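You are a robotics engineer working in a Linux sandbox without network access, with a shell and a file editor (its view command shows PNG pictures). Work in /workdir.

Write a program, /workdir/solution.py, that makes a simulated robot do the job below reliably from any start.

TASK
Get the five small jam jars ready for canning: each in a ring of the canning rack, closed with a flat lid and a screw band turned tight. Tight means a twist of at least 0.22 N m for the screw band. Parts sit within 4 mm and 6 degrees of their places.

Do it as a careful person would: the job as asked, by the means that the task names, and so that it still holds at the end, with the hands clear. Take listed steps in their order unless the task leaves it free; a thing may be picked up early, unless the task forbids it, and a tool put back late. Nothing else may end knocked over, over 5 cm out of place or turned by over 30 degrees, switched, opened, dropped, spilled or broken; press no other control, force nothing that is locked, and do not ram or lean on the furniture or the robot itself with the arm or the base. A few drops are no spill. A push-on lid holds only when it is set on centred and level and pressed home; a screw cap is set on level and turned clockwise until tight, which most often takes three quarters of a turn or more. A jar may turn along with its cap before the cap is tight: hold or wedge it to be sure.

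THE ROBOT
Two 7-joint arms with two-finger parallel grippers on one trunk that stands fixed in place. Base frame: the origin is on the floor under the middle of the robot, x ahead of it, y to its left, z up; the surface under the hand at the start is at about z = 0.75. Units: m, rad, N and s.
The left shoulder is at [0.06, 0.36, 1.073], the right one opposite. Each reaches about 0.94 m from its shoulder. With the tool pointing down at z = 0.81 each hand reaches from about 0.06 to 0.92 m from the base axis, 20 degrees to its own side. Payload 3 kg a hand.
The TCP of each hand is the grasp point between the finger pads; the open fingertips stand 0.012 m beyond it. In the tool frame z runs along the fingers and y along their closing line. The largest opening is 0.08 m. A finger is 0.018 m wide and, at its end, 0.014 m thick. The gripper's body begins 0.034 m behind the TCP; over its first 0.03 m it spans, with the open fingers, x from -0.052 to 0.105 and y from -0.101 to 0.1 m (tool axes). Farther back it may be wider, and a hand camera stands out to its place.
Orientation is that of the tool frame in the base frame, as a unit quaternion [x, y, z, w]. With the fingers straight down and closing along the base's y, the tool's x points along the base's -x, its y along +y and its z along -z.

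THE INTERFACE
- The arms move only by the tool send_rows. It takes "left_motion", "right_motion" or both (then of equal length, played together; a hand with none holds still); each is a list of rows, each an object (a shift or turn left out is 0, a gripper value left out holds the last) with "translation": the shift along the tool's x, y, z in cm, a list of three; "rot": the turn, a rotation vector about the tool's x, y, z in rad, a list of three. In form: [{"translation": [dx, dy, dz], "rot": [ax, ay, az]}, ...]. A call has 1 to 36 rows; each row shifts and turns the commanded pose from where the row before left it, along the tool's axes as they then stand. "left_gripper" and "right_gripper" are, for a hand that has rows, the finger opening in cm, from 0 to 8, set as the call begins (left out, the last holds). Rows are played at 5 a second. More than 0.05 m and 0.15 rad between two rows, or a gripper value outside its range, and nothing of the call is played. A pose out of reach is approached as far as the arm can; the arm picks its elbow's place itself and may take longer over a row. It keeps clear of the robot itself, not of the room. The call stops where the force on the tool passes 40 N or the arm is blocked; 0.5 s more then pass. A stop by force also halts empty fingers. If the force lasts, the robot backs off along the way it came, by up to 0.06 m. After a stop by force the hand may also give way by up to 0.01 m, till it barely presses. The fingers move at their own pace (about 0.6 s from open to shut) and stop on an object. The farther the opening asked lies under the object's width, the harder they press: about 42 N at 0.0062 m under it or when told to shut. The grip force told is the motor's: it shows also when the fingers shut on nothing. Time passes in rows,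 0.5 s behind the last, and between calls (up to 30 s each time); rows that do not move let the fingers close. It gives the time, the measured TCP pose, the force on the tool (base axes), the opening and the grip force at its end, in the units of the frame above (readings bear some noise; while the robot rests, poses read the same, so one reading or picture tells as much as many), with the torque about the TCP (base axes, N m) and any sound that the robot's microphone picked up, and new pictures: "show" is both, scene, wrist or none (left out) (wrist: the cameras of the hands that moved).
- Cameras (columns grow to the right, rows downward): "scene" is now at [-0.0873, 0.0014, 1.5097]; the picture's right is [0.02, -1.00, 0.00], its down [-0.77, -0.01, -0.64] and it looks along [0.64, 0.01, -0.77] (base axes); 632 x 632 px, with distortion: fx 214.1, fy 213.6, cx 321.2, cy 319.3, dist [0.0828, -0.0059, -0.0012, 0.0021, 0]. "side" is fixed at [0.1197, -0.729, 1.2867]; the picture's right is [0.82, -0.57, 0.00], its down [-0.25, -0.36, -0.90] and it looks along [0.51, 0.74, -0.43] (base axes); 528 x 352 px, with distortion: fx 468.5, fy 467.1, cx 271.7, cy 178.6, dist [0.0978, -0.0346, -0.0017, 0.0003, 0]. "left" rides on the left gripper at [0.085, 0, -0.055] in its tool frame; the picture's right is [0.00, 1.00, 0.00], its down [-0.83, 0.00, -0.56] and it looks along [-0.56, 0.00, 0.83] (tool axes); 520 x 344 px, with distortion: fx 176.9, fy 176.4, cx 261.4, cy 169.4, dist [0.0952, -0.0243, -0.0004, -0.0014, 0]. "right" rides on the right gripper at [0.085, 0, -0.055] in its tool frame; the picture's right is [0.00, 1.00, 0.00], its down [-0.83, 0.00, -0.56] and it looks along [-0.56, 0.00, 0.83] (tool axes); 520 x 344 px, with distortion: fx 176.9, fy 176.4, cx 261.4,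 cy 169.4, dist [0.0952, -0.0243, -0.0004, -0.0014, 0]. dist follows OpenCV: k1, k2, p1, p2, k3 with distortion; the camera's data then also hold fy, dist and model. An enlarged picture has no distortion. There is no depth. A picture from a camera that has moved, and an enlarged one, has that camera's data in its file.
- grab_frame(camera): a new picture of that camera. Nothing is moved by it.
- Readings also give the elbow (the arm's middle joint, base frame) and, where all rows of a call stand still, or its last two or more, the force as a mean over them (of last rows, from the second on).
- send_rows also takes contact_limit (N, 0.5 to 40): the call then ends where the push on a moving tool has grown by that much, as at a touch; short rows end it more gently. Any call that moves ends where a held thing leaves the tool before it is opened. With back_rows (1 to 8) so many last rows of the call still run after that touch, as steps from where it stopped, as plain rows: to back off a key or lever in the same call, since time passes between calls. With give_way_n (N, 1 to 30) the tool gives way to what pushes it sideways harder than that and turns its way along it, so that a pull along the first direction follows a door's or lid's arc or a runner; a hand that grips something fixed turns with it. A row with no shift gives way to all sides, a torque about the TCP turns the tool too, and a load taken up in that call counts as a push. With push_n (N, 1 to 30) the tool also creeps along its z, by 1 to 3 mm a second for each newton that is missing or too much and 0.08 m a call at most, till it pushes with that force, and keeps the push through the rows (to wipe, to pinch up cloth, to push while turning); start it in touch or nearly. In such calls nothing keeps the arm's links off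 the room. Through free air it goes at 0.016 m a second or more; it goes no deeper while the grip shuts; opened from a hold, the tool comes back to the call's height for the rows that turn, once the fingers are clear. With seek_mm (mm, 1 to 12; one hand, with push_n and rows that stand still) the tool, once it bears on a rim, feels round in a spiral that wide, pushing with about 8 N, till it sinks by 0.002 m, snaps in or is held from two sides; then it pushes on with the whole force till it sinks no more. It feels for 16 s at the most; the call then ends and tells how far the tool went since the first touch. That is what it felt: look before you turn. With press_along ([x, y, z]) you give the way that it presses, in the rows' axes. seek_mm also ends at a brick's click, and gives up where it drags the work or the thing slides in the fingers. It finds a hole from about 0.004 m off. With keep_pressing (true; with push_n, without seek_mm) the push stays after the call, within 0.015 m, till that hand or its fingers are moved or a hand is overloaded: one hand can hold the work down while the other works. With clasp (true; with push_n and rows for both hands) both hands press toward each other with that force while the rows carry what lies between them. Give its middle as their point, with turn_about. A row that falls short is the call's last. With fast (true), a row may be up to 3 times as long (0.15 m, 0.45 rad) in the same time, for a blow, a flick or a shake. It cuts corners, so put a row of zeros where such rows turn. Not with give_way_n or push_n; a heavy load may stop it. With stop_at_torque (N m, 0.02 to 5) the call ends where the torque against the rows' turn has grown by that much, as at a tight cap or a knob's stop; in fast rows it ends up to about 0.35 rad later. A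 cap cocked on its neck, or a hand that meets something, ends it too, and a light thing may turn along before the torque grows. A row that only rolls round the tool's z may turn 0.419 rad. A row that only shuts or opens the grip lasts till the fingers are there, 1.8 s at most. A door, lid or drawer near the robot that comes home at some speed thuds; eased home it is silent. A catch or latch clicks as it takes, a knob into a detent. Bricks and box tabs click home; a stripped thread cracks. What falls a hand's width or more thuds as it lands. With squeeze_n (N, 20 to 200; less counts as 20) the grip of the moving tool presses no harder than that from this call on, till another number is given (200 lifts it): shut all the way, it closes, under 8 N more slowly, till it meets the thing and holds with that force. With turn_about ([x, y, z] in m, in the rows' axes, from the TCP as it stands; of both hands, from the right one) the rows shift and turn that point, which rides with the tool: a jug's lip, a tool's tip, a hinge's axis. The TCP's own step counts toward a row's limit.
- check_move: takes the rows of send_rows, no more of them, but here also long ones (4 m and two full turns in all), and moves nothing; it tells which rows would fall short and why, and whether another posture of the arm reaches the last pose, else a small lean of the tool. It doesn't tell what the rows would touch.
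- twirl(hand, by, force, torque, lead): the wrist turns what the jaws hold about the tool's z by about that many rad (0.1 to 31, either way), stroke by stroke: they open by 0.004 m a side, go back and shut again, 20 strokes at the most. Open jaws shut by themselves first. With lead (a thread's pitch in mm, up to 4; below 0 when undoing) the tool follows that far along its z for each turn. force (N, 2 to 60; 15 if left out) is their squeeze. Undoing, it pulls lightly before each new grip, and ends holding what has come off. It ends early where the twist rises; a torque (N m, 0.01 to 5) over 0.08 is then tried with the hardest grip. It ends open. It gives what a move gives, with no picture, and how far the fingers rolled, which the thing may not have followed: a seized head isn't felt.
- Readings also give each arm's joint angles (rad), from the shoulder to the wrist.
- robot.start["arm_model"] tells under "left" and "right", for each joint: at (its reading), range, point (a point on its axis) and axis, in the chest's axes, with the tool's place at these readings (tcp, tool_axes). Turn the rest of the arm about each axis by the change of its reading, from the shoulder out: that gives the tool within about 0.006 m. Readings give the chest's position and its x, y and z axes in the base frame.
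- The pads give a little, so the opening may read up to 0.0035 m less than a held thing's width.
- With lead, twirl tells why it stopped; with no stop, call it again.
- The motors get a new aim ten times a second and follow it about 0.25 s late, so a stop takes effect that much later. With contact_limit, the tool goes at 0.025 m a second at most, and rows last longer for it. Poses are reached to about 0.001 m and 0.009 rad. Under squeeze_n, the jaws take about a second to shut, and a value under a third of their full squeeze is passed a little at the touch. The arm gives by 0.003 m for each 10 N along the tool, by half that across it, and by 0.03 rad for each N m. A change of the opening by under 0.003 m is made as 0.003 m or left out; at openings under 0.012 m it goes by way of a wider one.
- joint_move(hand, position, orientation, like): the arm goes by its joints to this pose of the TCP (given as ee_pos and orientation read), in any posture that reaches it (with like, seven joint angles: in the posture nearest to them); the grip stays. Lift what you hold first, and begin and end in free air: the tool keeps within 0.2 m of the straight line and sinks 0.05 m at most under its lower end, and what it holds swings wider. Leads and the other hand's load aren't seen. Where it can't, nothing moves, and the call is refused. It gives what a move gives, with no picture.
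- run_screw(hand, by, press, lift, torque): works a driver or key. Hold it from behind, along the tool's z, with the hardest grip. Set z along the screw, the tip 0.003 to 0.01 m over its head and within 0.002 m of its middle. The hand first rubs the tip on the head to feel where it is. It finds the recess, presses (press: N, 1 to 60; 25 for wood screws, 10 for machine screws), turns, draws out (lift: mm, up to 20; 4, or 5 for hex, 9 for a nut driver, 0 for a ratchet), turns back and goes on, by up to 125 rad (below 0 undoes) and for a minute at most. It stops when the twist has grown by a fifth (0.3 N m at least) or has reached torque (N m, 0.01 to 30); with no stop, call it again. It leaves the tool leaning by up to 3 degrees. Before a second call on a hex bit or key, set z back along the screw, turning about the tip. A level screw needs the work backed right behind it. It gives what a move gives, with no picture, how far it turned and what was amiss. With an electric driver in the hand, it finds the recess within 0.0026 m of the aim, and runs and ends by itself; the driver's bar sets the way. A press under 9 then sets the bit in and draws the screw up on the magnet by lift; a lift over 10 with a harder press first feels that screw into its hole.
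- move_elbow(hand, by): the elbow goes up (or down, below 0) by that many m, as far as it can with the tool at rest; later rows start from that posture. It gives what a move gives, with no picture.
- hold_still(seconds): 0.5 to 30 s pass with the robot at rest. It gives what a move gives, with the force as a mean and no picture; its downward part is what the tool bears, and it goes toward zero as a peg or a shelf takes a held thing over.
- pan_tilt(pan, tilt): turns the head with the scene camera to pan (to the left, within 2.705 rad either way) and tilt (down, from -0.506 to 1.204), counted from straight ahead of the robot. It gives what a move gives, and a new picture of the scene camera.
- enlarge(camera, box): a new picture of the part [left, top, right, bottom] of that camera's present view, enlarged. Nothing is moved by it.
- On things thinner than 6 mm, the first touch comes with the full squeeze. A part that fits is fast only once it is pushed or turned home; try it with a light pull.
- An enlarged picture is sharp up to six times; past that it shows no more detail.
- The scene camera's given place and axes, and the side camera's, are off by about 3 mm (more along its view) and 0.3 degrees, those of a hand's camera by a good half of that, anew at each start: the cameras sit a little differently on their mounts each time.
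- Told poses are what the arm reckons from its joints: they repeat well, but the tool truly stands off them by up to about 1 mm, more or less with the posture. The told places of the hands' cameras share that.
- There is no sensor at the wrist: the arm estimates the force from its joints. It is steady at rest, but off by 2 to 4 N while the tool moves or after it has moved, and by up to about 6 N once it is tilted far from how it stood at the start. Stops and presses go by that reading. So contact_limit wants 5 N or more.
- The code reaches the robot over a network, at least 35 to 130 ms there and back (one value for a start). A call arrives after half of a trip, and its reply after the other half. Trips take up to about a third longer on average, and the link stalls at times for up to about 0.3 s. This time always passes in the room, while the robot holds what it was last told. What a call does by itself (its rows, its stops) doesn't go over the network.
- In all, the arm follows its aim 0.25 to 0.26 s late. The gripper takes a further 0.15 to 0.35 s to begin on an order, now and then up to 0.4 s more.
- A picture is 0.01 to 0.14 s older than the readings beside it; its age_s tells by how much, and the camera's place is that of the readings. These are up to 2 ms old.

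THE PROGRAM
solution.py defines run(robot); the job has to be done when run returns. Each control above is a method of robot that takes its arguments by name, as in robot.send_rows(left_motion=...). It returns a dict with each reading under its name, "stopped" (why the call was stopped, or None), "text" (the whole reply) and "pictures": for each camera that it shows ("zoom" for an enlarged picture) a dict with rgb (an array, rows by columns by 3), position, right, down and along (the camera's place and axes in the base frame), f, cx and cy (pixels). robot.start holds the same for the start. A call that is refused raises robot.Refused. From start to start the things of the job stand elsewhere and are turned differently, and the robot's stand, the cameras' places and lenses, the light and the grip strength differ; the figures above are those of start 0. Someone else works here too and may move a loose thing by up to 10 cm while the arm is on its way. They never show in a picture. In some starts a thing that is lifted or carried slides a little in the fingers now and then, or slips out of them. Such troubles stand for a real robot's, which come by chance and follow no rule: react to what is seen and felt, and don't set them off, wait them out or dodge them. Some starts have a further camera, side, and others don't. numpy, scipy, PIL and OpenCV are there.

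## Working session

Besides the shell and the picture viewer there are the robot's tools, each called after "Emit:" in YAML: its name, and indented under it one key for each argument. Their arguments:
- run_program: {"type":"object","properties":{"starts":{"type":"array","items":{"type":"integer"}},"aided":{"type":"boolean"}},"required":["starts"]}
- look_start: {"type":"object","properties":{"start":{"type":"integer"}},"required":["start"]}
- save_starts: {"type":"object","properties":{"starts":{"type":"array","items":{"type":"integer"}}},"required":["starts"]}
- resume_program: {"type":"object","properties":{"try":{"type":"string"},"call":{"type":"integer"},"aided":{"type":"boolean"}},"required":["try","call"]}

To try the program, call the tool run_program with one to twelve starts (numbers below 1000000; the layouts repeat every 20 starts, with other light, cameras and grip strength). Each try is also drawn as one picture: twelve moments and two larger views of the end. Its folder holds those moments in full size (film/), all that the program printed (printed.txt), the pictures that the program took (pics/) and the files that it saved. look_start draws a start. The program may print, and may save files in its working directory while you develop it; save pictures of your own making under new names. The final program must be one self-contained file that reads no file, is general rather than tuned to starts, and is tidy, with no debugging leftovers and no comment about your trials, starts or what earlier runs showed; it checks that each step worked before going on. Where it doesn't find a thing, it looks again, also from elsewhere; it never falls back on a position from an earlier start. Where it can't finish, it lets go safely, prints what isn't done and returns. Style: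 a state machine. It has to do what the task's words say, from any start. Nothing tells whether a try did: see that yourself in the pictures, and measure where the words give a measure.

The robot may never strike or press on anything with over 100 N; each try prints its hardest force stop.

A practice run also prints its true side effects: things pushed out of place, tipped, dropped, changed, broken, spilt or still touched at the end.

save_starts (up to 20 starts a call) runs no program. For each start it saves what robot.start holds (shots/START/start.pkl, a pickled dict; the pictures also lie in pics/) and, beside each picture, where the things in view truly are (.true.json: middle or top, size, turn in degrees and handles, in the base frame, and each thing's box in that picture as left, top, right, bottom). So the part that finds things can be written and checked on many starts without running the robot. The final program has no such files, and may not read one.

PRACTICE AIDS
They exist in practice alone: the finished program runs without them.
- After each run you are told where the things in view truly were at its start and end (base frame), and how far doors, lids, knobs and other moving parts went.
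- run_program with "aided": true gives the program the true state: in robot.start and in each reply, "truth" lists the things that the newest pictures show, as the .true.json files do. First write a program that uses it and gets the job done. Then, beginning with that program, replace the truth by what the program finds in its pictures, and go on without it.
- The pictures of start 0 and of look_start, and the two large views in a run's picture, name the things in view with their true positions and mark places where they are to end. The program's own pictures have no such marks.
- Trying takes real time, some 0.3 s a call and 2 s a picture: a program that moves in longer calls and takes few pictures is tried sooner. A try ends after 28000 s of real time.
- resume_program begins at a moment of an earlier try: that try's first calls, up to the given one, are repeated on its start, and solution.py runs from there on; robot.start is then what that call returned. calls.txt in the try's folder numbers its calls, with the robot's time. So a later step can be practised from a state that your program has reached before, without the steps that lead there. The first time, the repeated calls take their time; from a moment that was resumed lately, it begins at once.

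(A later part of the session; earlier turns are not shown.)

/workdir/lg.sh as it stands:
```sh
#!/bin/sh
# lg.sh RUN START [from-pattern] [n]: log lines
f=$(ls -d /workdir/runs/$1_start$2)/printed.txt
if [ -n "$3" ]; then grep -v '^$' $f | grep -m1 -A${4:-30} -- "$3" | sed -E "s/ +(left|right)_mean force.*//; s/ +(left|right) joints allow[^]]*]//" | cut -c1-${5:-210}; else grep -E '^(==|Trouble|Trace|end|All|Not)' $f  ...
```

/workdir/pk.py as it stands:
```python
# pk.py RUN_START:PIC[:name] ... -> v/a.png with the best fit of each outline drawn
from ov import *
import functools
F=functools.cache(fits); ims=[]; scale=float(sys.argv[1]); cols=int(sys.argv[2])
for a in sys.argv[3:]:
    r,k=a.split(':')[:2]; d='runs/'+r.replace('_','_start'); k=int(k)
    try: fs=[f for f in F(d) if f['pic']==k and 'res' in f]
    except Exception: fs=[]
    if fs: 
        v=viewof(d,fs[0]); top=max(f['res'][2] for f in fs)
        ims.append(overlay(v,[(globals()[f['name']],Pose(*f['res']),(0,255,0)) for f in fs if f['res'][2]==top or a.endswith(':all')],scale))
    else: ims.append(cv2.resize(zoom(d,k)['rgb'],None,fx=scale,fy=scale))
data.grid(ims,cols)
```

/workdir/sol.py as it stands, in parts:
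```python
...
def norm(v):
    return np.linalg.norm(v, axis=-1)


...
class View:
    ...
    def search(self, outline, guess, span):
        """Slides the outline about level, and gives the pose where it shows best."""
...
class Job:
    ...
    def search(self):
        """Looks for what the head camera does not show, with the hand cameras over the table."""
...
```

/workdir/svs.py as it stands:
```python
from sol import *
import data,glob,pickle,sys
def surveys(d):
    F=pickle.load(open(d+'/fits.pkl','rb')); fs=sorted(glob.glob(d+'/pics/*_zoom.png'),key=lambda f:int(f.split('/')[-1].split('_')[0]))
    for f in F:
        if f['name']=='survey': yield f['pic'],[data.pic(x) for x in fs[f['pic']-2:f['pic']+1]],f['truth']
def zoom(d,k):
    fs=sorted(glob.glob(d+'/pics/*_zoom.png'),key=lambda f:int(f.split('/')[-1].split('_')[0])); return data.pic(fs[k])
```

```bash
cd /workdir; grep -n "Trouble" runs/018_start115/printed.txt | head -8; ./lg.sh 018 115 '== rack' 70 200
```

```text
293:Trouble: the jar does not go into its ring
694:Trouble: the fingers met something at the open jar
739:Trouble: the fingers met something at the open jar
785:Trouble: the fingers met something at the open jar
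846:Trouble: the open jar is not where it was
5504:Trouble: the jar does not go into its ring
6420:Trouble: the jar does not go into its ring
== rack #99 t176
  plan closed jar left tilt32 roll-126 cost1.63 stretch0.681
    #100 t178 r n4  p[417.2,-45.8,940.2] F[1.7, -0.5, -1.7] w68.4 q-0.5,-1.4 
    #101 t181 joint_move right p[319.4,-579.8,1000.5] q-0.1 
    #102 t186 l n21 gripper=8.0 p[417.5,-46.,873.6] F[0.0, -0.4, 2.9] w80.0 q-1.0,-2.8 
  fit pic15 closed_top q0.64 p[416.7,-47.4,748.5] tilt0.0 err [0.7,-1.4,-1.5] tt0
    #104 t188 l n4  p[417.7,-45.7,939.9] F[-0.2, -0.2, -0.2] w80.0 q-1.2,-2.7 
    #105 t194 joint_move left p[416.8,-47.1,939.9] q-0.2 
    #106 t195 l n3 gripper=8.0 p[416.7,-47.7,874.] F[-0.1, 0.6, 0.1] w80.0 q-0.2,0.7 
  fit pic16 closed_top q0.59 p[418.,-43.8,749.4] tilt0.0 err [2.,2.2,-0.6] tt0
  calib left [-0.5,1.8,1.]
    #108 t198 l n12 gripper=8.0 p[799.2,72.2,1012.9] F[-0.7, 0.8, -0.3] w80.0 q-0.2,-0.1 
  fit pic17 rack_plate q0.50 p[793.9,73.1,762.4] tilt0.0 err [1.9,0.1,0.4] tt0
  plan closed jar left tilt32 roll-126 cost1.60 stretch0.680
  plan closed jar left tilt32 roll-126 cost1.15 stretch0.376
    #110 t204 l n24 gripper=6.8 p[388.4,-19.3,884.4] F[-0.6, 1.0, 1.3] w68.0 q-1.1,-1.2 
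  fit pic18 closed_top q0.53 p[416.6,-44.6,750.6] tilt0.9 err [1.2,0.5,0.6] tt0
  plan closed jar left tilt32 roll-126 cost1.15 stretch0.376
    #112 t206 l n8 gripper=6.8 p[407.4,-37.3,846.] F[-0.3, 0.1, 1.5] w68.0 q-1.0,-1.9 
    #113 t208 l n6 contact_limit=7.0 p[417.5,-46.2,826.3] F[-0.2, 0.0, 1.5] w68.0 q-0.9,-2.0 
    #114 t210 l n1 gripper=0.0 p[417.6,-46.5,826.4] F[-1.5, 0.0, 1.1] w53.4 q-0.9,-2.0 
    #115 t211 l n3  p[418.1,-46.8,851.8] F[-0.9, 0.0, -0.6] w53.4 q-0.9,-2.0 
    #116 t216 l n21  p[867.9,80.4,874.1] F[-0.9, -0.6, -2.1] w53.4 q0.2,-2.6 
  fit pic19 closed_top q0.56 p[868.5,79.6,797.3] tilt0.8 err [0.9,-0.6,-0.7] tt0
  inhand closed jar p[-40.4,1.1,65.3] was[-40.9,0.,64.5] tilt[-0.1 -0.8 -0.1]
    #118 t217 l n1  p[866.5,77.9,867.6] F[0.1, -2.0, -1.7] w53.4 q0.2,-2.6 
    #119 t218 l n1  p[868.3,77.9,866.8] F[-0.2, -1.2, -1.9] w53.4 q0.2,-2.6 
    #120 t218 l n1  p[867.7,79.1,869.3] F[0.1, -1.2, -1.8] w53.4 q0.2,-2.6 
    #121 t219 l n1  p[868.,78.,866.7] F[0.9, -0.8, -1.3] w53.4 q0.2,-2.6 
    #122 t222 l n9 contact_limit=7.0 p[868.,78.1,842.9] F[-1.0, -0.1, -1.0] w53.4 q0.2,-2.6 stopped in row 9 (left hand): TOUCH, as far along as the tool got stopped in row 9 (left hand)=the force on 
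    #123 t223 l n1 gripper=6.8 p[868.1,78.1,843.] F[-1.0, 0.3, 1.1] w68.4 q0.2,-2.6 
    #124 t224 l n1  p[846.8,81.5,876.5] F[0.1, -0.5, 1.2] w68.4 q0.2,-2.6 
== survey #124 t224
    #125 t225 l n4  p[846.9,81.4,939.8] F[-0.6, 0.1, 0.1] w68.4 q0.2,-2.6 
    #126 t229 joint_move left p[319.8,580.,999.6] q-0.1 
  survey pic22 rack[794.5,72.4] q0.38 racked1 O:(58,41 q50) (69,39 q53) (78,29 q63) (75,55 q0) B:(85,-30 q44) (71,-30 q42) (77,-15 q42) (66,-40 q51) l:(60,-31 q59) (60,-24 q60) (60,-9 q57) (60,-16 q53
== inspect #129 t229
    #130 t237 joint_move left p[800.,70.3,1010.5] q-0.2 
    #131 t238 l n1 gripper=8.0 p[799.1,71.2,1009.8] F[-0.1, 0.4, 0.3] w80.0 q-0.2,-0.1 
  fit pic23 closed_top q0.57 p[865.4,80.7,769.4] tilt0.7 err [-1.6,0.9,3.4] tt0
  fit pic23 closed_top q0.32 p[807.6,131.7,767.] tilt14.1 err [-75.9,57.1,-1.1] tt0
  fit pic23 closed_top q0.19 p[716.8,118.2,768.5] tilt10.9 err [-139.6,31.3,1.3] tt0
  fit pic23 closed_top q0.22 p[717.8,24.6,772.6] tilt19.8 err [-135.1,-35.3,2.5] tt0
  fit pic23 closed_top q0.14 p[814.3,11.2,766.1] tilt11.0 err [-56.8,-55.1,-1.2] tt0
== fetch_jar #132 t238
  plan open jar left tilt0 roll50 cost0.23 stretch0.441
    #133 t241 l n11 gripper=7.4 p[583.8,407.9,907.2] F[-0.1, -0.7, -0.1] w74.0 q-0.4,-0.0 
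  fit pic24 jar_mouth q0.76 p[586.6,410.3,759.8] tilt0.5 err [2.3,0.2,-2.2] tt0
  plan open jar left tilt0 roll50 cost0.22 stretch0.444
    #135 t244 l n3 gripper=7.4 p[586.3,410.1,857.7] F[0.5, 1.6, 1.4] w74.0 q-0.4,-0.1 
    #136 t247 l n11 contact_limit=7.0 p[585.8,410.5,811.5] F[-0.5, 0.4, 0.9] w74.0 q-0.3,-0.1 
    #137 t249 l n1 gripper=0.0 p[585.7,410.5,811.7] F[-0.5, 0.4, 0.9] w54.6 q-0.3,-0.1 
    #138 t250 l n3  p[585.9,410.5,836.1] F[-0.2, 0.1, -2.6] w54.6 q-0.4,-0.1 
    #139 t255 l n20  p[408.9,-49.5,821.1] F[0.6, 0.3, -1.4] w54.6 q-0.0,0.1 
    #140 t258 l n11 contact_limit=6.0 p[409.7,-50.4,799.9] F[0.7, 0.3, -2.2] w54.6 q-0.0,0.1 stopped in row 11 (left hand): TOUCH, as far along as the tool got stopped in row 11 (left hand)=the force 
    #141 t260 l n1 gripper=7.4 p[409.8,-50.4,800.1] F[-0.1, -0.3, 0.3] w73.6 q-0.0,0.1 
    #142 t261 l n3  p[409.2,-50.,849.8] F[0.7, 0.8, -0.7] w73.6 q-0.0,0.1 
    #143 t263 l n4  p[409.3,-50.6,940.4] F[0.2, 0.3, 0.5] w73.6 q0.0,0.1 
    #144 t266 joint_move left p[319.7,579.7,1000.6] q-0.1 
    #145 t270 joint_move right p[409.6,-49.8,939.7] q0.1 
    #146 t271 r n3 gripper=8.0 p[410.1,-51.,873.9] F[1.9, -0.6, 0.9] w80.0 q0.0,-0.0 
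  fit pic25 jar_mouth q0.72 p[408.9,-48.2,751.4] tilt0.0 err [0.9,0.8,1.4] tt0
== take_lid #147 t271
  plan lid right tilt0 roll-12 cost0.32 stretch0.522
    #148 t274 r n8 gripper=6.2 p[599.8,-85.4,861.] F[0.2, -0.8, -0.1] w62.0 q-0.0,-0.6 
  fit pic26 lid_top q0.52 p[598.8,-85.5,780.1] tilt0.6 err [0.8,0.5,1.1] tt0
  plan lid right tilt0 roll-12 cost0.26 stretch0.522
    #150 t277 r n3 gripper=6.2 p[598.,-85.2,812.4] F[1.2, 0.5, 0.6] w62.0 q-0.0,-0.6 
    #151 t279 r n6 contact_limit=7.0 p[598.8,-85.2,790.2] F[0.6, -1.6, 1.0] w62.0 q-0.0,-0.6 
    #152 t281 r n1 gripper=0.0 p[599.6,-86.,790.3] F[0.7, -0.4, -1.4] w46.2 q0.0,-0.6 
    #153 t283 r n3  p[599.1,-86.1,815.3] F[1.9, -0.6, -0.9] w46.2 q0.0,-0.6 
```

```bash
cd /workdir; sed -n 268,315p runs/018_start115/printed.txt | cut -c1-200
```

```text
    #220 t420 r n3  p[420.6,-48.7,876.] F[2.0, -0.2, -1.1] w68.0 q-0.4,-1.5 
== rack #220 t420
  plan closed jar right tilt-24 roll-41 cost1.31 stretch0.685
    #221 t425 l n20  p[319.5,580.,1000.8] F[0.4, 0.3, 0.6] w79.8 q-0.1,-0.7 
    #222 t426 joint_move left p[319.6,579.8,1000.6] q-0.1 
    #223 t430 r n15 gripper=8.0 p[757.1,49.,1000.9] F[-0.5, -2.2, -1.2] w80.0 q-0.6,-0.2 
  fit pic34 rack_plate q0.64 p[792.6,73.2,763.8] tilt0.0 err [0.6,0.2,1.8] tt0
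  plan closed jar right tilt-24 roll-41 cost1.26 stretch0.683
  plan closed jar right tilt-24 roll-36 cost0.99 stretch0.326
    #225 t433 r n10 gripper=6.8 p[401.4,-70.7,891.3] F[0.7, -3.0, -1.2] w68.0 q-0.2,-1.3 
  fit pic35 closed_top q0.57 p[420.5,-50.7,751.9] tilt0.4 err [-0.4,-0.2,1.8] tt0
  plan closed jar right tilt-24 roll-36 cost0.98 stretch0.325
    #227 t435 r n3 gripper=6.8 p[415.,-56.5,847.] F[1.1, -3.5, -0.8] w68.0 q-0.2,-1.7 
    #228 t437 r n6 contact_limit=7.0 p[420.7,-50.9,826.] F[0.1, -3.2, -1.1] w68.0 q-0.3,-1.8 
    #229 t439 r n1 gripper=0.0 p[420.7,-51.,826.2] F[0.2, -3.5, -2.3] w54.0 q-0.2,-1.8 
    #230 t440 r n3  p[421.1,-51.2,851.3] F[0.4, -1.8, -5.2] w54.0 q-0.2,-1.6 
    #231 t445 r n19  p[819.,4.2,873.9] F[-1.1, -2.3, -2.6] w54.0 q-0.5,-0.4 
  fit pic36 closed_top q0.43 p[828.2,6.7,797.7] tilt0.8 err [7.2,2.,-0.4] tt1
  inhand closed jar p[22.7,-2.6,73.4] was[30.,0.,70.1] tilt[ 0.1  0.8 -0.1]
    #233 t447 r n1  p[812.,2.4,867.3] F[0.7, -2.0, -4.3] w54.0 q-0.5,-0.4 
    #234 t448 r n1  p[812.2,0.6,867.8] F[0.2, -3.7, -4.9] w54.0 q-0.5,-0.5 
    #235 t450 r n1  p[811.8,3.,867.1] F[0.6, -2.9, -3.8] w54.0 q-0.5,-0.4 
    #236 t451 r n1  p[811.6,1.,867.8] F[0.4, -1.9, -4.7] w54.0 q-0.5,-0.5 
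    #237 t453 r n9 contact_limit=7.0 p[812.1,0.8,863.2] F[0.1, -2.7, -4.5] w54.0 q-0.5,-0.5 stopped in row 4 (right hand): TOUCH, as far along as the tool got stopped in row 4 (right hand)=the force o
    #238 t454 r n8 contact_limit=7.0 p[811.9,1.2,862.5] F[1.2, -2.4, -3.4] w54.0 q-0.5,-0.4 stopped in row 4 (right hand): TOUCH, as far along as the tool got stopped in row 4 (right hand)=the force o
Trouble: the jar does not go into its ring
== recover #238 t454
    #239 t460 r n21  p[420.5,-51.2,845.9] F[1.5, -2.3, -3.6] w54.0 q-0.1,-1.6 
    #240 t462 r n36 contact_limit=7.0 p[420.8,-50.6,827.1] F[0.0, -3.0, -4.6] w54.0 q-0.2,-1.8 stopped in row 7 (right hand): TOUCH, as far along as the tool got stopped in row 7 (right hand)=the forc
    #241 t463 r n34 contact_limit=7.0 p[421.,-50.6,827.3] F[0.7, -3.1, -4.7] w54.0 q-0.2,-1.8 stopped in row 3 (right hand): TOUCH, as far along as the tool got stopped in row 3 (right hand)=the force
    #242 t465 r n1 gripper=7.2 p[421.,-50.3,827.4] F[0.6, -2.8, -3.5] w72.0 q-0.2,-1.8 
    #243 t466 r n3  p[407.6,-66.,872.2] F[2.0, -1.9, -1.7] w72.0 q-0.1,-1.4 
== survey #243 t466
    #244 t468 r n4  p[407.4,-65.7,939.9] F[0.4, -1.8, -2.8] w72.0 q-0.2,-0.4 
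    #245 t471 joint_move right p[319.9,-580.2,1000.6] q-0.1 
  survey pic39 rack[795.,72.7] q0.40 racked1 C:(42,-5 q31) O:(69,39 q53) (78,29 q64) (75,55 q0) B:(85,-30 q44) (71,-30 q42) (77,-15 q43) l:(60,-31 q58) (60,-24 q59) (60,-16 q55)
== inspect #248 t471
    #249 t481 joint_move left p[800.3,71.5,1009.9] q-0.2 
    #250 t482 l n1 gripper=8.0 p[800.1,71.5,1008.8] F[-0.2, 0.1, 0.2] w79.8 q-0.2,-0.1 
  fit pic40 closed_top q0.56 p[864.6,79.9,769.9] tilt0.3 err [-2.1,1.,3.9] tt0
  fit pic40 closed_top q0.34 p[805.1,128.8,767.5] tilt13.2 err [-76.2,56.9,-0.3] tt0
  fit pic40 closed_top q0.19 p[717.3,122.3,772.4] tilt12.4 err [-140.1,31.7,4.7] tt0
  fit pic40 closed_top q0.25 p[731.3,29.1,764.8] tilt12.8 err [-136.2,-34.4,-3.] tt0
  fit pic40 closed_top q0.13 p[810.6,17.9,769.8] tilt4.3 err [-58.9,-56.5,3.6] tt0
== fetch_jar #251 t482
    #252 t487 joint_move left p[320.3,581.7,999.4] q-0.1 
    #253 t490 joint_move right p[420.9,-52.8,940.] q0.1 
    #254 t492 r n3 gripper=8.0 p[420.5,-53.4,874.] F[1.2, -0.5, 0.0] w80.0 q0.0,-0.0 
```

```bash
cd /workdir; python3 pk.py 1.6 2 018_115:36:all 018_115:35 ; cat ov.py | head -50
```

```text
from svs import *
import pickle
def fits(d): return pickle.load(open(d+'/fits.pkl','rb'))
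def viewof(d,f):
    p=zoom(d,f['pic']); return View(p,f['eye']-p['position'])
def overlay(v,items,scale=2,crop=None):
    im=cv2.resize(np.clip(v.rgb*1.3,0,255).astype(np.uint8),None,fx=scale,fy=scale,interpolation=cv2.INTER_CUBIC)
    allp=[]
    for outline,pose,col in items:
        px=v.curves(outline,pose)[1]; allp.append(px)
        for q in px: cv2.circle(im,tuple(int(round((c+0.5)*scale*4-2)) for c in q),3,col,-1,cv2.LINE_AA,2)
    if crop:
        c=(np.vstack(allp).mean(0)*scale).astype(int); x0=int(np.clip(c[0]-crop,0,max(0,im.shape[1]-2*crop))); y0=int(np.clip(c[1]-crop,0,max(0,im.shape[0]-2*crop))); im=im[y0:y0+2*crop,x0:x0+2*crop]
    return im
```

View /workdir/v/a.png

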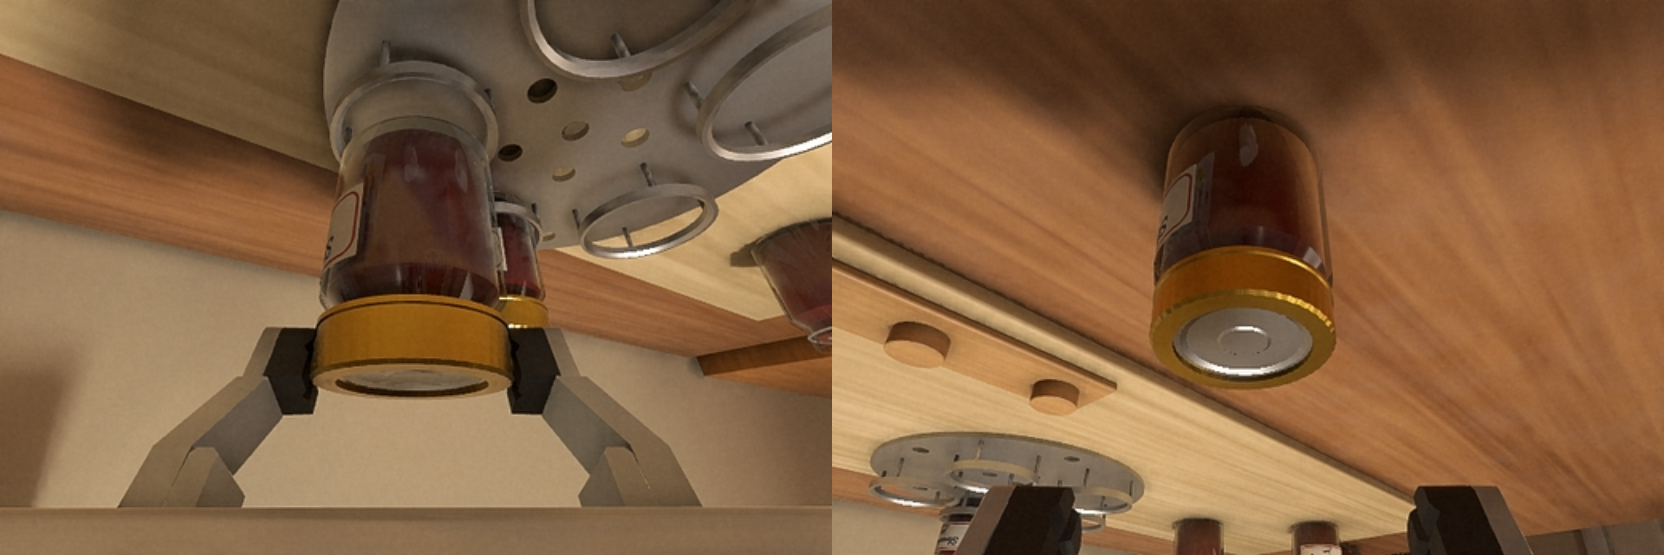

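```bash
cd /workdir; cat slips.py; python3 - <<'E'
import re,glob
import numpy as np
rows=[]
for f in sorted(glob.glob('runs/01[4-8]_*/printed.txt')):
    L=open(f).read().split('\n')
    for i,l in enumerate(L):
        m=re.match(r'  inhand (.*) p\[(.*)\] was\[(.*)\] tilt\[(.*)\]',l)
        if m:
            p=np.array(eval('['+m[2]+']')); w=np.array(eval('['+m[3]+']')); t=np.array([float(x) for x in m[4].split()])
            e=re.search(r'q(\S+) .*err \[(.*)\] tt(\S+)',L[i-1])
            d=p-w
            if np.linalg.norm(d)>3.0 or np.linalg.norm(t)>3.5:
                print(f.split('/')[1],m[1],'d',d.round(1),'was',w,'t',t, e and (e[1],e[2],e[3]))
            rows.append(1)
print(len(rows))
E
```

```text
import re,glob,sys,numpy as np
for d in sorted(sum([glob.glob(f'runs/{r}_start*') for r in sys.argv[1:]],[])):
    out=[]; w={'l':None,'r':None}; st=''
    for l in open(d+'/printed.txt'):
        if l.startswith('=='): st=l.split()[1]
        m=re.match(r'\s+inhand (.*) p\[(.*?)\] was\[(.*?)\] tilt\[(.*?)\]',l)
        if m:
            a,b=(np.array([float(x) for x in m[k].split(',')]) for k in (2,3)); t=np.array([float(x) for x in m[4].split()])
            if np.abs(a-b).max()>3 or np.abs(t).max()>3: out.append(f'{st} {m[1]} d{(a-b).round(1)} t{t[:2]}')
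        m=re.match(r'\s+#(\d+) t\d+ ([lr]) n\d+ (.*?) ?p\[.*? w([\d.]+)',l)
        if m:
            h=m[2]; x=float(m[4])
            if 'gripper=0.0' in m[3]: w[h]=x
            elif 'gripper=' in m[3]: w[h]=None
            elif w[h] is not None and abs(x-w[h])>0.8: out.append(f'{st} #{m[1]} w{w[h]}->{x}'); w[h]=x
    print(d[5:],*out,sep='\n   ')
014_start68 closed jar d [-3.4  7.3 -0.2] was [-40.2   0.   64. ] t [ 1.5 -5.3  1.3] None
018_start109 closed jar d [-4.1  2.8  3.2] was [-0.3  0.  75.7] t [ 0.  -1.9  0. ] ('0.37', '3.4,-2.3,-3.7', '1')
018_start109 closed jar d [ 1.9 -4.   2.6] was [ 0.2  0.  76.5] t [-2.4  2.1  0.1] ('0.42', '1.7,-0.3,-3.5', '1')
018_start109 closed jar d [ 1.  -3.7  2.3] was [ 1.   0.  76.3] t [-1.9  1.9  0.1] ('0.38', '1.5,-0.2,-3.', '0')
018_start113 lid d [-0.1  0.2 -1.9] was [-0.4  0.  11.5] t [-0.3  3.5  0.1] ('0.60', '0.6,0.3,0.2', '3')
018_start115 closed jar d [-7.3 -2.6  3.3] was [30.   0.  70.1] t [ 0.1  0.8 -0.1] ('0.43', '7.2,2.,-0.4', '1')
956
```

```bash
cd /workdir; python3 - <<'E'
import re,glob
import numpy as np
for f in sorted(glob.glob('runs/01[4-8]_*/printed.txt')):
    L=open(f).read().split('\n'); R={}
    for i,l in enumerate(L):
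        m=re.match(r'  inhand (.*) p\[(.*)\] was\[(.*)\] tilt\[(.*)\]',l)
        if m:
            p=np.array(eval('['+m[2]+']')); w=np.array(eval('['+m[3]+']')); t=np.array([float(x) for x in m[4].split()])
            R.setdefault(m[1],[]).append(np.r_[p-w,t[:2]])
    for k,v in R.items():
        v=np.array(v)
        if len(v)>=4: print(f.split('/')[1],k,len(v),'mean',v.mean(0).round(1),'sd',v.std(0).round(1),'max',abs(v-v.mean(0)).max(0).round(1))
E
grep -E "inhand closed" runs/018_start116/printed.txt | head -70 | cut -c1-100
```

```text
014_start62 lid 4 mean [ 0.   0.2 -1.  -0.1 -0.4] sd [0.4 0.3 0.3 0.1 0.3] max [0.6 0.4 0.4 0.1 0.6]
014_start62 band 4 mean [-0.  -0.6 -0.9  0.2  0.4] sd [0.4 0.2 1.  0.1 0.1] max [0.5 0.2 1.8 0.1 0.2]
014_start62 closed jar 4 mean [-0.8  0.4 -0.6 -0.2  0.4] sd [0.2 0.4 0.7 0.  0.1] max [0.3 0.6 1.1 0.1 0.2]
014_start70 lid 5 mean [-0.2  0.1 -0.8 -0.1  0.6] sd [0.1 0.5 0.2 0.1 0.3] max [0.3 1.  0.3 0.2 0.6]
014_start70 band 5 mean [ 0.3  0.2 -0.6 -0.   0.2] sd [0.5 0.2 0.1 0.  0.2] max [0.9 0.3 0.2 0.1 0.3]
014_start70 closed jar 5 mean [-0.2 -0.2 -0.7 -0.2  0.2] sd [0.3 0.6 0.7 0.1 0.2] max [0.5 1.1 1.3 0.1 0.3]
014_start72 lid 5 mean [-0.2  0.2 -0.7  0.   0.1] sd [0.7 0.3 0.1 0.  0.4] max [0.9 0.4 0.1 0.1 0.8]
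014_start72 band 5 mean [-0.6  0.1 -0.3  0.1  0. ] sd [0.5 0.1 0.3 0.1 0.1] max [0.8 0.2 0.5 0.1 0.1]
014_start72 closed jar 5 mean [-0.5 -0.2 -0.7 -0.   0. ] sd [0.5 0.2 0.5 0.1 0.2] max [1.  0.3 0.7 0.3 0.3]
014_start76 lid 5 mean [-0.1 -0.5 -1.1 -0.   0.2] sd [0.4 0.2 0.3 0.1 0.3] max [0.7 0.4 0.5 0.1 0.5]
014_start76 band 5 mean [ 0.3  0.2 -1.6  0.   0.3] sd [0.3 0.2 0.3 0.1 0.4] max [0.5 0.4 0.5 0.2 0.8]
014_start76 closed jar 4 mean [ 0.  -0.3 -0.2 -0.3  0. ] sd [0.5 0.3 0.6 0.1 0.1] max [0.8 0.5 1.1 0.2 0.1]
014_start79 lid 4 mean [-0.3  0.  -0.6 -0.1 -0.3] sd [0.2 0.1 0.  0.1 0.8] max [0.3 0.2 0.  0.2 1.3]
014_start79 band 4 mean [ 0.7 -0.5 -0.7  0.2  0. ] sd [0.4 0.1 0.2 0.1 0. ] max [0.6 0.2 0.2 0.2 0.1]
014_start79 closed jar 4 mean [-0.4  0.1  0.1 -0.2  0.6] sd [0.1 0.1 0.3 0.1 0.3] max [0.2 0.2 0.5 0.1 0.6]
018_start100 lid 5 mean [ 0.3 -0.9 -0.3  0.   0.4] sd [0.5 0.1 0.2 0.1 0.4] max [0.9 0.2 0.3 0.2 0.6]
018_start100 band 5 mean [ 0.8  0.2 -0.5  0.3  0.3] sd [0.9 0.3 0.3 0.3 0.7] max [1.8 0.4 0.5 0.5 1.5]
018_start100 closed jar 136 mean [ 0.2 -0.6  0.1 -0.2 -0.1] sd [0.4 0.5 0.5 0.1 0.3] max [1.1 1.3 1.2 0.6 0.7]
018_start102 lid 5 mean [-1.   0.5 -0.9 -0.1 -0.4] sd [0.2 0.2 0.3 0.3 0.5] max [0.3 0.4 0.5 0.4 0.8]
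018_start102 band 5 mean [-1.1 -0.3 -1.2 -0.1  0.3] sd [0.4 0.2 0.2 0.1 0.1] max [0.6 0.3 0.2 0.1 0.1]
018_start102 closed jar 4 mean [-0.2  0.3  0.  -0.3 -0.2] sd [0.4 0.7 0.8 0.3 0.2] max [0.6 0.9 1.3 0.4 0.2]
018_start104 lid 4 mean [-0.3  0.3 -1.1 -0.  -0.8] sd [0.5 0.1 0.4 0.2 0.5] max [0.9 0.1 0.5 0.2 0.8]
018_start104 band 4 mean [-0.4 -0.2 -1.1  0.2  0.1] sd [0.4 0.1 0.2 0.  0. ] max [0.6 0.2 0.3 0.1 0.1]
018_start104 closed jar 23 mean [ 0.   0.2  0.3 -0.1  0.3] sd [0.3 0.4 0.5 0.1 0.4] max [0.7 0.9 1.4 0.3 1.2]
018_start106 lid 4 mean [-0.3 -0.2 -0.5  0.   0.7] sd [0.3 0.4 0.1 0.1 0.1] max [0.4 0.6 0.1 0.1 0.1]
018_start106 band 4 mean [ 0.   0.8 -1.  -0.  -0.5] sd [0.5 0.2 0.1 0.3 1.1] max [0.9 0.3 0.2 0.4 1.9]
018_start109 lid 5 mean [-0.1 -0.5 -0.5  0.1  0.5] sd [0.3 0.2 0.2 0.1 0.2] max [0.5 0.3 0.3 0.2 0.3]
018_start109 band 5 mean [ 0.2  0.4 -0.5  0.1  0.1] sd [0.5 0.2 0.3 0.1 0.1] max [0.7 0.3 0.5 0.1 0.1]
018_start109 closed jar 134 mean [ 0.4 -0.3  0.3 -0.2 -0.2] sd [0.6 0.7 0.5 0.3 0.5] max [4.5 3.7 2.9 2.2 2.3]
018_start112 lid 5 mean [-0.2  0.2 -0.3 -0.1  0.1] sd [0.1 0.3 0.3 0.1 0.6] max [0.2 0.5 0.5 0.2 0.9]
018_start112 band 5 mean [-0.9 -0.3 -0.3  0.1  0.2] sd [0.2 0.1 0.2 0.1 0.1] max [0.2 0.1 0.5 0.2 0.1]
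018_start112 closed jar 122 mean [ 0.2  0.1 -0.2 -0.1  0.2] sd [0.4 0.5 0.4 0.1 0.2] max [1.3 1.6 1.1 0.4 0.6]
018_start113 lid 6 mean [-0.1 -0.3 -0.9  0.1  0.5] sd [0.4 0.3 0.5 0.2 1.4] max [0.7 0.5 1.  0.4 3. ]
018_start113 band 5 mean [ 1.   0.1 -0.9  0.3  0.2] sd [0.2 0.1 0.2 0.  0.1] max [0.3 0.1 0.2 0.  0.2]
018_start113 closed jar 4 mean [ 0.6 -0.3  0.2 -0.4  0. ] sd [0.5 0.3 0.4 0.2 0.2] max [0.6 0.4 0.6 0.3 0.2]
018_start115 lid 5 mean [-0.5 -0.3 -1.3  0.1  0.5] sd [0.3 0.  0.1 0.1 0.4] max [0.6 0.1 0.2 0.2 0.6]
018_start115 band 5 mean [ 0.7  0.1 -1.4 -0.1  0.1] sd [0.3 0.1 0.2 0.1 0. ] max [0.4 0.1 0.3 0.2 0.1]
018_start115 closed jar 133 mean [-0.1 -0.3  0.3  0.  -0.2] sd [0.7 0.5 0.5 0.1 0.2] max [7.2 2.3 3.  0.2 1. ]
018_start116 lid 6 mean [-0.4 -0.1 -1.1 -0.  -0. ] sd [0.3 0.4 0.2 0.3 1.1] max [0.4 0.5 0.3 0.6 2.4]
018_start116 band 5 mean [-0.3 -0.7 -1.2  0.   0.1] sd [0.7 0.1 0.2 0.2 0.1] max [1.2 0.3 0.4 0.3 0.1]
018_start116 closed jar 59 mean [-0.6  0.6  0.3 -0.2  0.1] sd [0.5 0.4 0.4 0.3 0.2] max [1.3 0.9 2.1 1.8 0.6]
018_start119 lid 4 mean [-0.6  0.2 -0.5 -0.2 -0.2] sd [0.3 0.3 0.3 0.  0.2] max [0.5 0.5 0.5 0.1 0.3]
018_start119 band 4 mean [ 0.5 -0.2 -1.2  0.2  0.3] sd [0.1 0.1 0.1 0.1 0.2] max [0.1 0.2 0.2 0.1 0.3]
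018_start119 closed jar 130 mean [-0.6 -0.   0.1 -0.1  0.4] sd [0.4 0.4 0.4 0.1 0.2] max [1.  1.2 1.6 0.5 0.6]
  inhand closed jar p[9.1,0.2,75.9] was[10.6,0.,75.5] tilt[-0.1  0.3  0. ]
  inhand closed jar p[-1.1,0.7,76.9] was[-0.5,0.,76.1] tilt[-0.  -0.2 -0. ]
  inhand closed jar p[-0.4,0.1,74.3] was[-0.5,0.,76.1] tilt[-0.   0.3  0. ]
  inhand closed jar p[-1.1,0.7,76.4] was[-0.1,0.,76.] tilt[-0.1 -0.2  0. ]
  inhand closed jar p[-0.5,0.2,76.9] was[-0.,0.,76.6] tilt[-0.   0.1  0. ]
  inhand closed jar p[-0.6,0.2,76.5] was[-0.4,0.,76.5] tilt[-0.3  0.1  0. ]
  inhand closed jar p[0.5,0.8,76.7] was[1.1,0.,76.3] tilt[-0.1 -0.1  0. ]
  inhand closed jar p[-1.7,0.,76.3] was[-0.6,0.,76.2] tilt[0.  0.3 0. ]
  inhand closed jar p[-1.5,0.6,77.2] was[0.,0.,76.4] tilt[1.6 0.  0. ]
  inhand closed jar p[-1.4,0.6,75.8] was[-0.1,0.,76.1] tilt[ 0.1  0.  -0. ]
  inhand closed jar p[-1.1,0.6,76.2] was[-0.1,0.,75.8] tilt[-0.2  0.   0. ]
  inhand closed jar p[-0.6,0.6,76.] was[0.4,0.,75.9] tilt[-0.2  0.2  0. ]
  inhand closed jar p[0.4,0.5,76.3] was[0.6,0.,76.2] tilt[-0.3 -0.1  0. ]
  inhand closed jar p[-1.1,1.2,76.7] was[0.4,0.,76.2] tilt[-0.  -0.2  0. ]
  inhand closed jar p[-0.5,0.6,75.6] was[-0.1,0.,75.6] tilt[-0.2  0.1  0. ]
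  inhand closed jar p[-1.2,0.4,76.] was[-0.8,0.,75.7] tilt[-0.3  0.  -0. ]
  inhand closed jar p[0.,-0.1,76.6] was[0.8,0.,76.6] tilt[-0.1  0.2  0. ]
  inhand closed jar p[0.5,0.3,76.7] was[1.1,0.,76.7] tilt[-0.3  0.3  0. ]
  inhand closed jar p[-0.4,0.7,76.7] was[0.2,0.,76.] tilt[-0.2  0.2  0. ]
  inhand closed jar p[-0.6,0.5,76.1] was[0.1,0.,76.2] tilt[-0.4  0.4  0. ]
  inhand closed jar p[-1.2,1.,77.4] was[0.1,0.,76.4] tilt[-0.1 -0.   0. ]
  inhand closed jar p[-1.,1.1,77.] was[0.1,0.,76.7] tilt[-0.1 -0.   0. ]
  inhand closed jar p[-0.5,-0.3,76.1] was[0.1,0.,76.] tilt[-0.3  0.5  0. ]
  inhand closed jar p[-0.9,1.2,76.7] was[-0.3,0.,76.3] tilt[-0.  -0.1  0. ]
  inhand closed jar p[-0.2,0.5,76.9] was[0.,0.,76.7] tilt[-0.2  0.2  0. ]
  inhand closed jar p[-0.2,0.3,76.4] was[0.1,0.,76.3] tilt[-0.4  0.3  0. ]
  inhand closed jar p[-1.6,0.1,76.5] was[-0.2,0.,76.4] tilt[-0.1  0.1  0. ]
  inhand closed jar p[-1.2,0.5,77.6] was[-0.9,0.,76.3] tilt[-0.3 -0.1 -0. ]
  inhand closed jar p[-0.4,0.5,76.5] was[-0.,0.,76.1] tilt[-0.2 -0.1 -0. ]
  inhand closed jar p[0.,0.9,76.9] was[0.6,0.,76.3] tilt[-0.4 -0.2  0. ]
  inhand closed jar p[-0.1,0.1,76.5] was[0.5,0.,76.6] tilt[-0.2 -0.1  0. ]
  inhand closed jar p[-0.5,0.7,77.2] was[0.1,0.,76.3] tilt[-0.2 -0.1  0. ]
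  inhand closed jar p[-0.1,1.2,76.9] was[-0.4,0.,75.8] tilt[-0.4  0.1 -0. ]
  inhand closed jar p[-0.8,0.6,76.7] was[-0.3,0.,76.] tilt[-0.1  0.1  0. ]
  inhand closed jar p[-0.6,0.2,76.8] was[-0.,0.,76.3] tilt[-0.2 -0.2  0. ]
  inhand closed jar p[-0.7,0.7,76.3] was[0.,0.,76.] tilt[-0.2  0.7  0. ]
  inhand closed jar p[-0.4,0.5,76.5] was[0.3,0.,75.9] tilt[-0.1  0.4  0. ]
  inhand closed jar p[-0.7,0.2,76.5] was[0.4,0.,76.6] tilt[-0.  0.  0.]
  inhand closed jar p[1.1,1.5,77.4] was[0.9,0.,76.4] tilt[-0.3 -0.2  0. ]
  inhand closed jar p[-0.,0.6,76.7] was[-0.7,0.,76.4] tilt[-0.1 -0.2 -0. ]
  inhand closed jar p[-0.5,0.8,76.7] was[-0.2,0.,76.3] tilt[-0.2 -0.1 -0. ]
  inhand closed jar p[-0.3,0.5,76.4] was[-0.5,0.,76.4] tilt[-0.5  0.4 -0. ]
  inhand closed jar p[-1.,0.4,77.] was[-0.2,0.,76.2] tilt[-0.2 -0.  -0. ]
  inhand closed jar p[-0.2,1.,76.4] was[0.,0.,75.8] tilt[-0.2 -0.4  0. ]
  inhand closed jar p[0.5,1.,76.8] was[1.3,0.,76.3] tilt[-0.2 -0.2  0. ]
  inhand closed jar p[-0.9,-0.,75.8] was[-0.6,0.,76.2] tilt[-0.3  0.6  0. ]
  inhand closed jar p[-0.5,0.5,76.2] was[-0.1,0.,75.7] tilt[-0.1  0.3  0. ]
  inhand closed jar p[-0.1,0.7,76.9] was[-0.1,0.,76.3] tilt[-0.1 -0.2 -0. ]
  inhand closed jar p[0.5,1.,76.5] was[0.5,0.,76.2] tilt[-0.2 -0.   0. ]
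  inhand closed jar p[-0.6,0.2,76.6] was[-0.,0.,76.1] tilt[-0.3 -0.1 -0. ]
  inhand closed jar p[-0.5,0.9,76.3] was[-0.4,0.,76.3] tilt[-0.3  0.   0. ]
  inhand closed jar p[-0.5,0.6,76.7] was[-0.,0.,76.3] tilt[-0.3  0.  -0. ]
  inhand closed jar p[-0.3,0.9,76.] was[0.4,0.,75.9] tilt[-0.2  0.2 -0. ]
  inhand closed jar p[-1.1,0.4,75.9] was[-0.,0.,76.] tilt[-0.3  0.2  0. ]
  inhand closed jar p[-1.,0.7,77.2] was[-0.4,0.,76.3] tilt[-0.3 -0.  -0. ]
  inhand closed jar p[-0.3,0.6,76.7] was[-0.1,0.,76.3] tilt[-0.3  0.2  0. ]
  inhand closed jar p[-0.5,0.3,77.1] was[0.2,0.,76.5] tilt[-0.2  0.3  0. ]
  inhand closed jar p[-0.7,0.,76.1] was[-0.4,0.,76.] tilt[-0.2  0.2  0. ]
  inhand closed jar p[-0.2,1.3,76.7] was[-0.2,0.,76.4] tilt[-0.2  0.   0. ]
```

```bash
cd /workdir; grep -v '^$' runs/018_start112/printed.txt | grep -n "== take_band #52\|== take_band #53\|== hand_over #541" ; ./lg.sh 018 112 '== hand_over #541' 32 220; grep -v '^$' runs/018_start112/printed.txt | grep -B22 -m1 "== hand_over #541" | cut -c1-200; cat kin.py
```

```text
660:== take_band #532 t991
677:== hand_over #541 t1011
== hand_over #541 t1011
    #542 t1018 r n29  p[429.5,-220.2,784.5] F[-1.3, 2.8, 0.8] w53.5 q0.3,-0.7 
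    #543 t1020 r n10 contact_limit=6.0 p[428.8,-220.8,766.6] F[-2.0, 0.6, 1.9] w53.5 q0.2,-0.4 stopped in row 9 (right hand): TOUCH, as far along as the tool got stopped in row 9 (right hand)=the force on the tool change
    #544 t1022 r n1 gripper=6.6 p[429.,-220.6,766.8] F[-2.1, 0.6, 2.1] w66.3 q0.2,-0.4 
    #545 t1024 r n3  p[416.8,-214.2,814.8] F[-1.4, 1.8, -1.2] w66.3 q0.4,-0.9 
== take_band #545 t1024
  plan band right tilt0 roll-46 cost0.16 stretch0.324
    #546 t1027 r n13 gripper=6.6 p[424.7,-218.7,875.] F[-0.6, 1.7, 0.8] w66.3 q0.3,-2.6  right hand out of reach, approached as far as the arm can: row 10 (row 10: joint 5, 6 at i right hand out of reach, approached as f
Trouble: the right hand did not get through: None
== recover #546 t1027
    #547 t1028 r n1 gripper=8.0 p[424.7,-218.9,875.1] F[-0.7, 1.5, 0.5] w79.9 q0.3,-2.6 
    #548 t1029 r n3  p[423.9,-219.5,880.] F[-0.7, 1.4, -1.1] w79.9 q0.3,-2.6  right hand out of reach, approached as far as the arm can: row 1 (row 1: joint 5, 6 at its right hand out of reach, approached as far as the a
== survey #548 t1029
    #549 t1030 r n4  p[422.4,-219.6,885.4] F[-0.7, 1.3, 0.1] w79.9 q0.3,-2.6  right hand out of reach, approached as far as the arm can: row 2 (row 2: joint 5, 6 at its right hand out of reach, approached as far as the a
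Trouble: the right hand did not get through: None
== recover #549 t1030
    #550 t1031 r n1 gripper=8.0 p[422.6,-219.4,885.3] F[-0.8, 1.3, 0.0] w79.9 q0.3,-2.6 
    #551 t1032 r n3  p[421.,-220.6,889.9] F[-0.7, 2.1, 1.5] w79.9 q0.3,-2.6  right hand out of reach, approached as far as the arm can: row 1 (row 1: joint 5, 6 at its right hand out of reach, approached as far as the ar
== survey #551 t1032
    #552 t1034 r n4  p[421.5,-220.5,893.6] F[0.4, 1.1, -0.2] w79.9 q0.3,-2.6  right hand out of reach, approached as far as the arm can: row 2 (row 2: joint 5, 6 at its right hand out of reach, approached as far as the a
Trouble: the right hand did not get through: None
== recover #552 t1034
    #553 t1034 r n1 gripper=8.0 p[421.5,-220.8,893.5] F[0.3, 1.2, -0.2] w79.9 q0.3,-2.6 
    #554 t1036 r n3  p[420.,-220.8,898.] F[-1.3, 1.9, 0.2] w79.9 q0.3,-2.6  right hand out of reach, approached as far as the arm can: row 1 (row 1: joint 5, 6 at its right hand out of reach, approached as far as the arm
== survey #554 t1036
    #555 t1037 r n2  p[418.6,-220.6,901.1] F[-1.5, 1.3, -1.5] w79.9 q0.3,-2.6  right hand out of reach, approached as far as the arm can: row 2 (row 2: joint 5, 6 at its right hand out of reach, approached as far as the 
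Trouble: the right hand did not get through: None
== recover #555 t1037
    #556 t1038 r n1 gripper=8.0 p[418.7,-220.6,901.1] F[-1.4, 1.3, -1.5] w79.9 q0.3,-2.6 
    #557 t1039 r n3  p[417.3,-221.2,905.4] F[-1.3, 0.1, 0.6] w79.9 q0.4,-2.6  right hand out of reach, approached as far as the arm can: row 1 (row 1: joint 5, 6 at its right hand out of reach, approached as far as the a
== survey #557 t1039
    #558 t1040 r n2  p[417.2,-221.1,909.1] F[-2.3, 1.1, 1.0] w79.9 q0.4,-2.6  right hand out of reach, approached as far as the arm can: row 2 (row 2: joint 5, 6 at its right hand out of reach, approached as far as the a
Trouble: the right hand did not get through: None
    #530 t990 r n1 gripper=6.2 p[410.,-50.2,836.4] F[-1.3, 1.5, -0.6] w62.4 q-0.1,1.1 
== check_lid #530 t990
    #531 t991 r n1 gripper=6.2 p[409.4,-50.7,870.4] F[-1.1, 1.8, 0.2] w62.4 q-0.1,1.1 
  fit pic78 lid_top q0.71 p[409.3,-49.7,821.6] tilt0.2 err [-0.7,0.3,-0.4] tt0
  fit pic78 jar_neck q0.88 p[409.3,-49.9,750.2] tilt0.0 err [-0.7,0.1,0.2] tt0
== take_band #532 t991
  plan band right tilt-16 roll-119 cost9.88 stretch0.706
    #533 t997 r n19 gripper=6.6 p[850.4,-454.4,834.8] F[-1.6, -0.8, 0.3] w66.7 q-0.3,1.1 
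  fit pic79 band_top q0.19 p[844.6,-444.6,749.2] tilt1.4 err [-3.4,-2.5,-10.3] tt21
  fit pic79 band_top q0.21 p[843.8,-426.8,772.4] tilt15.8 err [-5.2,13.4,12.6] tt21
  fit pic79 band_top q0.40 p[847.,-438.2,760.7] tilt19.6 err [-0.8,1.3,0.7] tt21
  plan band right tilt-16 roll-91 cost1.17 stretch0.683
    #535 t1001 r n10 gripper=6.6 p[837.4,-451.1,847.2] F[-2.1, 1.3, 1.1] w66.7 q-0.2,0.5 
  fit pic80 band_top q0.20 p[855.,-441.9,749.9] tilt5.6 err [6.3,-0.2,-9.6] tt21
  fit pic80 band_top q0.27 p[837.2,-430.2,771.4] tilt20.7 err [-12.6,9.9,11.4] tt21
  fit pic80 band_top q0.41 p[846.,-438.1,761.5] tilt19.6 err [-1.9,1.4,1.6] tt21
  plan band right tilt-16 roll-91 cost1.03 stretch0.680
    #537 t1004 r n3 gripper=6.6 p[841.5,-445.3,794.2] F[-1.8, 0.8, 2.1] w66.7 q-0.2,0.5 
    #538 t1006 r n1  p[842.6,-446.1,796.6] F[-0.5, 1.7, 1.3] w66.7 q-0.2,0.5 
    #539 t1008 r n6 contact_limit=7.0 p[845.6,-443.3,775.7] F[-1.6, 0.9, 1.2] w66.7 q-0.2,0.5 
    #540 t1010 r n1 gripper=0.0 p[845.7,-443.,776.] F[-0.9, 1.4, 1.3] w53.5 q-0.2,0.5 
    #541 t1011 r n3  p[845.8,-443.3,800.9] F[-2.5, 0.0, 0.5] w53.5 q-0.2,0.5 
== hand_over #541 t1011
import numpy as np
from scipy.spatial.transform import Rotation as Rot
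def rodr(ax,a):
    K=np.array([[0,-ax[2],ax[1]],[ax[2],0,-ax[0]],[-ax[1],ax[0],0]])
    return np.eye(3)+np.sin(a)*K+(1-np.cos(a))*K@K
class Kin:
    def __init__(s,start,h):
        m=start['arm_model'][h]; c=np.array(start['chest position'])
        s.q0=np.array(m['at']); s.lo,s.hi=np.array(m['range']).T
        s.pt=np.array(m['point'])+c; s.ax=np.array(m['axis']); s.ax/=np.linalg.norm(s.ax,axis=1)[:,None]
        s.tcp=np.array(m['tcp'])+c; s.R0=Rot.from_matrix(np.array(m['tool_axes']).T).as_matrix()
    def fk(s,q):
        R=np.eye(3);t=np.zeros(3);P=[];A=[]
        for i in range(7):
            p=R@s.pt[i]+t;a=R@s.ax[i];P.append(p);A.append(a)
            Q=rodr(a,q[i]-s.q0[i]);R=Q@R;t=Q@(t-p)+p
        return R@s.tcp+t,R@s.R0,np.array(P),np.array(A)
    def ik(s,p,R,q,n=100,ref=None):
        q=np.array(q,float)
        for k in range(n):
            x,Q,P,A=s.fk(q)
            e=np.r_[p-x,0.3*Rot.from_matrix(R@Q.T).as_rotvec()]
            J=np.vstack([np.cross(A,x-P).T,0.3*A.T])
            Ji=J.T@np.linalg.inv(J@J.T+1e-4*np.eye(6))
            dq=Ji@e
            if ref is not None and k<n-15: dq+=(np.eye(7)-Ji@J)@(0.2*(ref-q))
            dq*=min(1,0.3/(abs(dq).max()+1e-9))
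            q=np.clip(q+dq,s.lo,s.hi)
        return q,np.linalg.norm(e)
```

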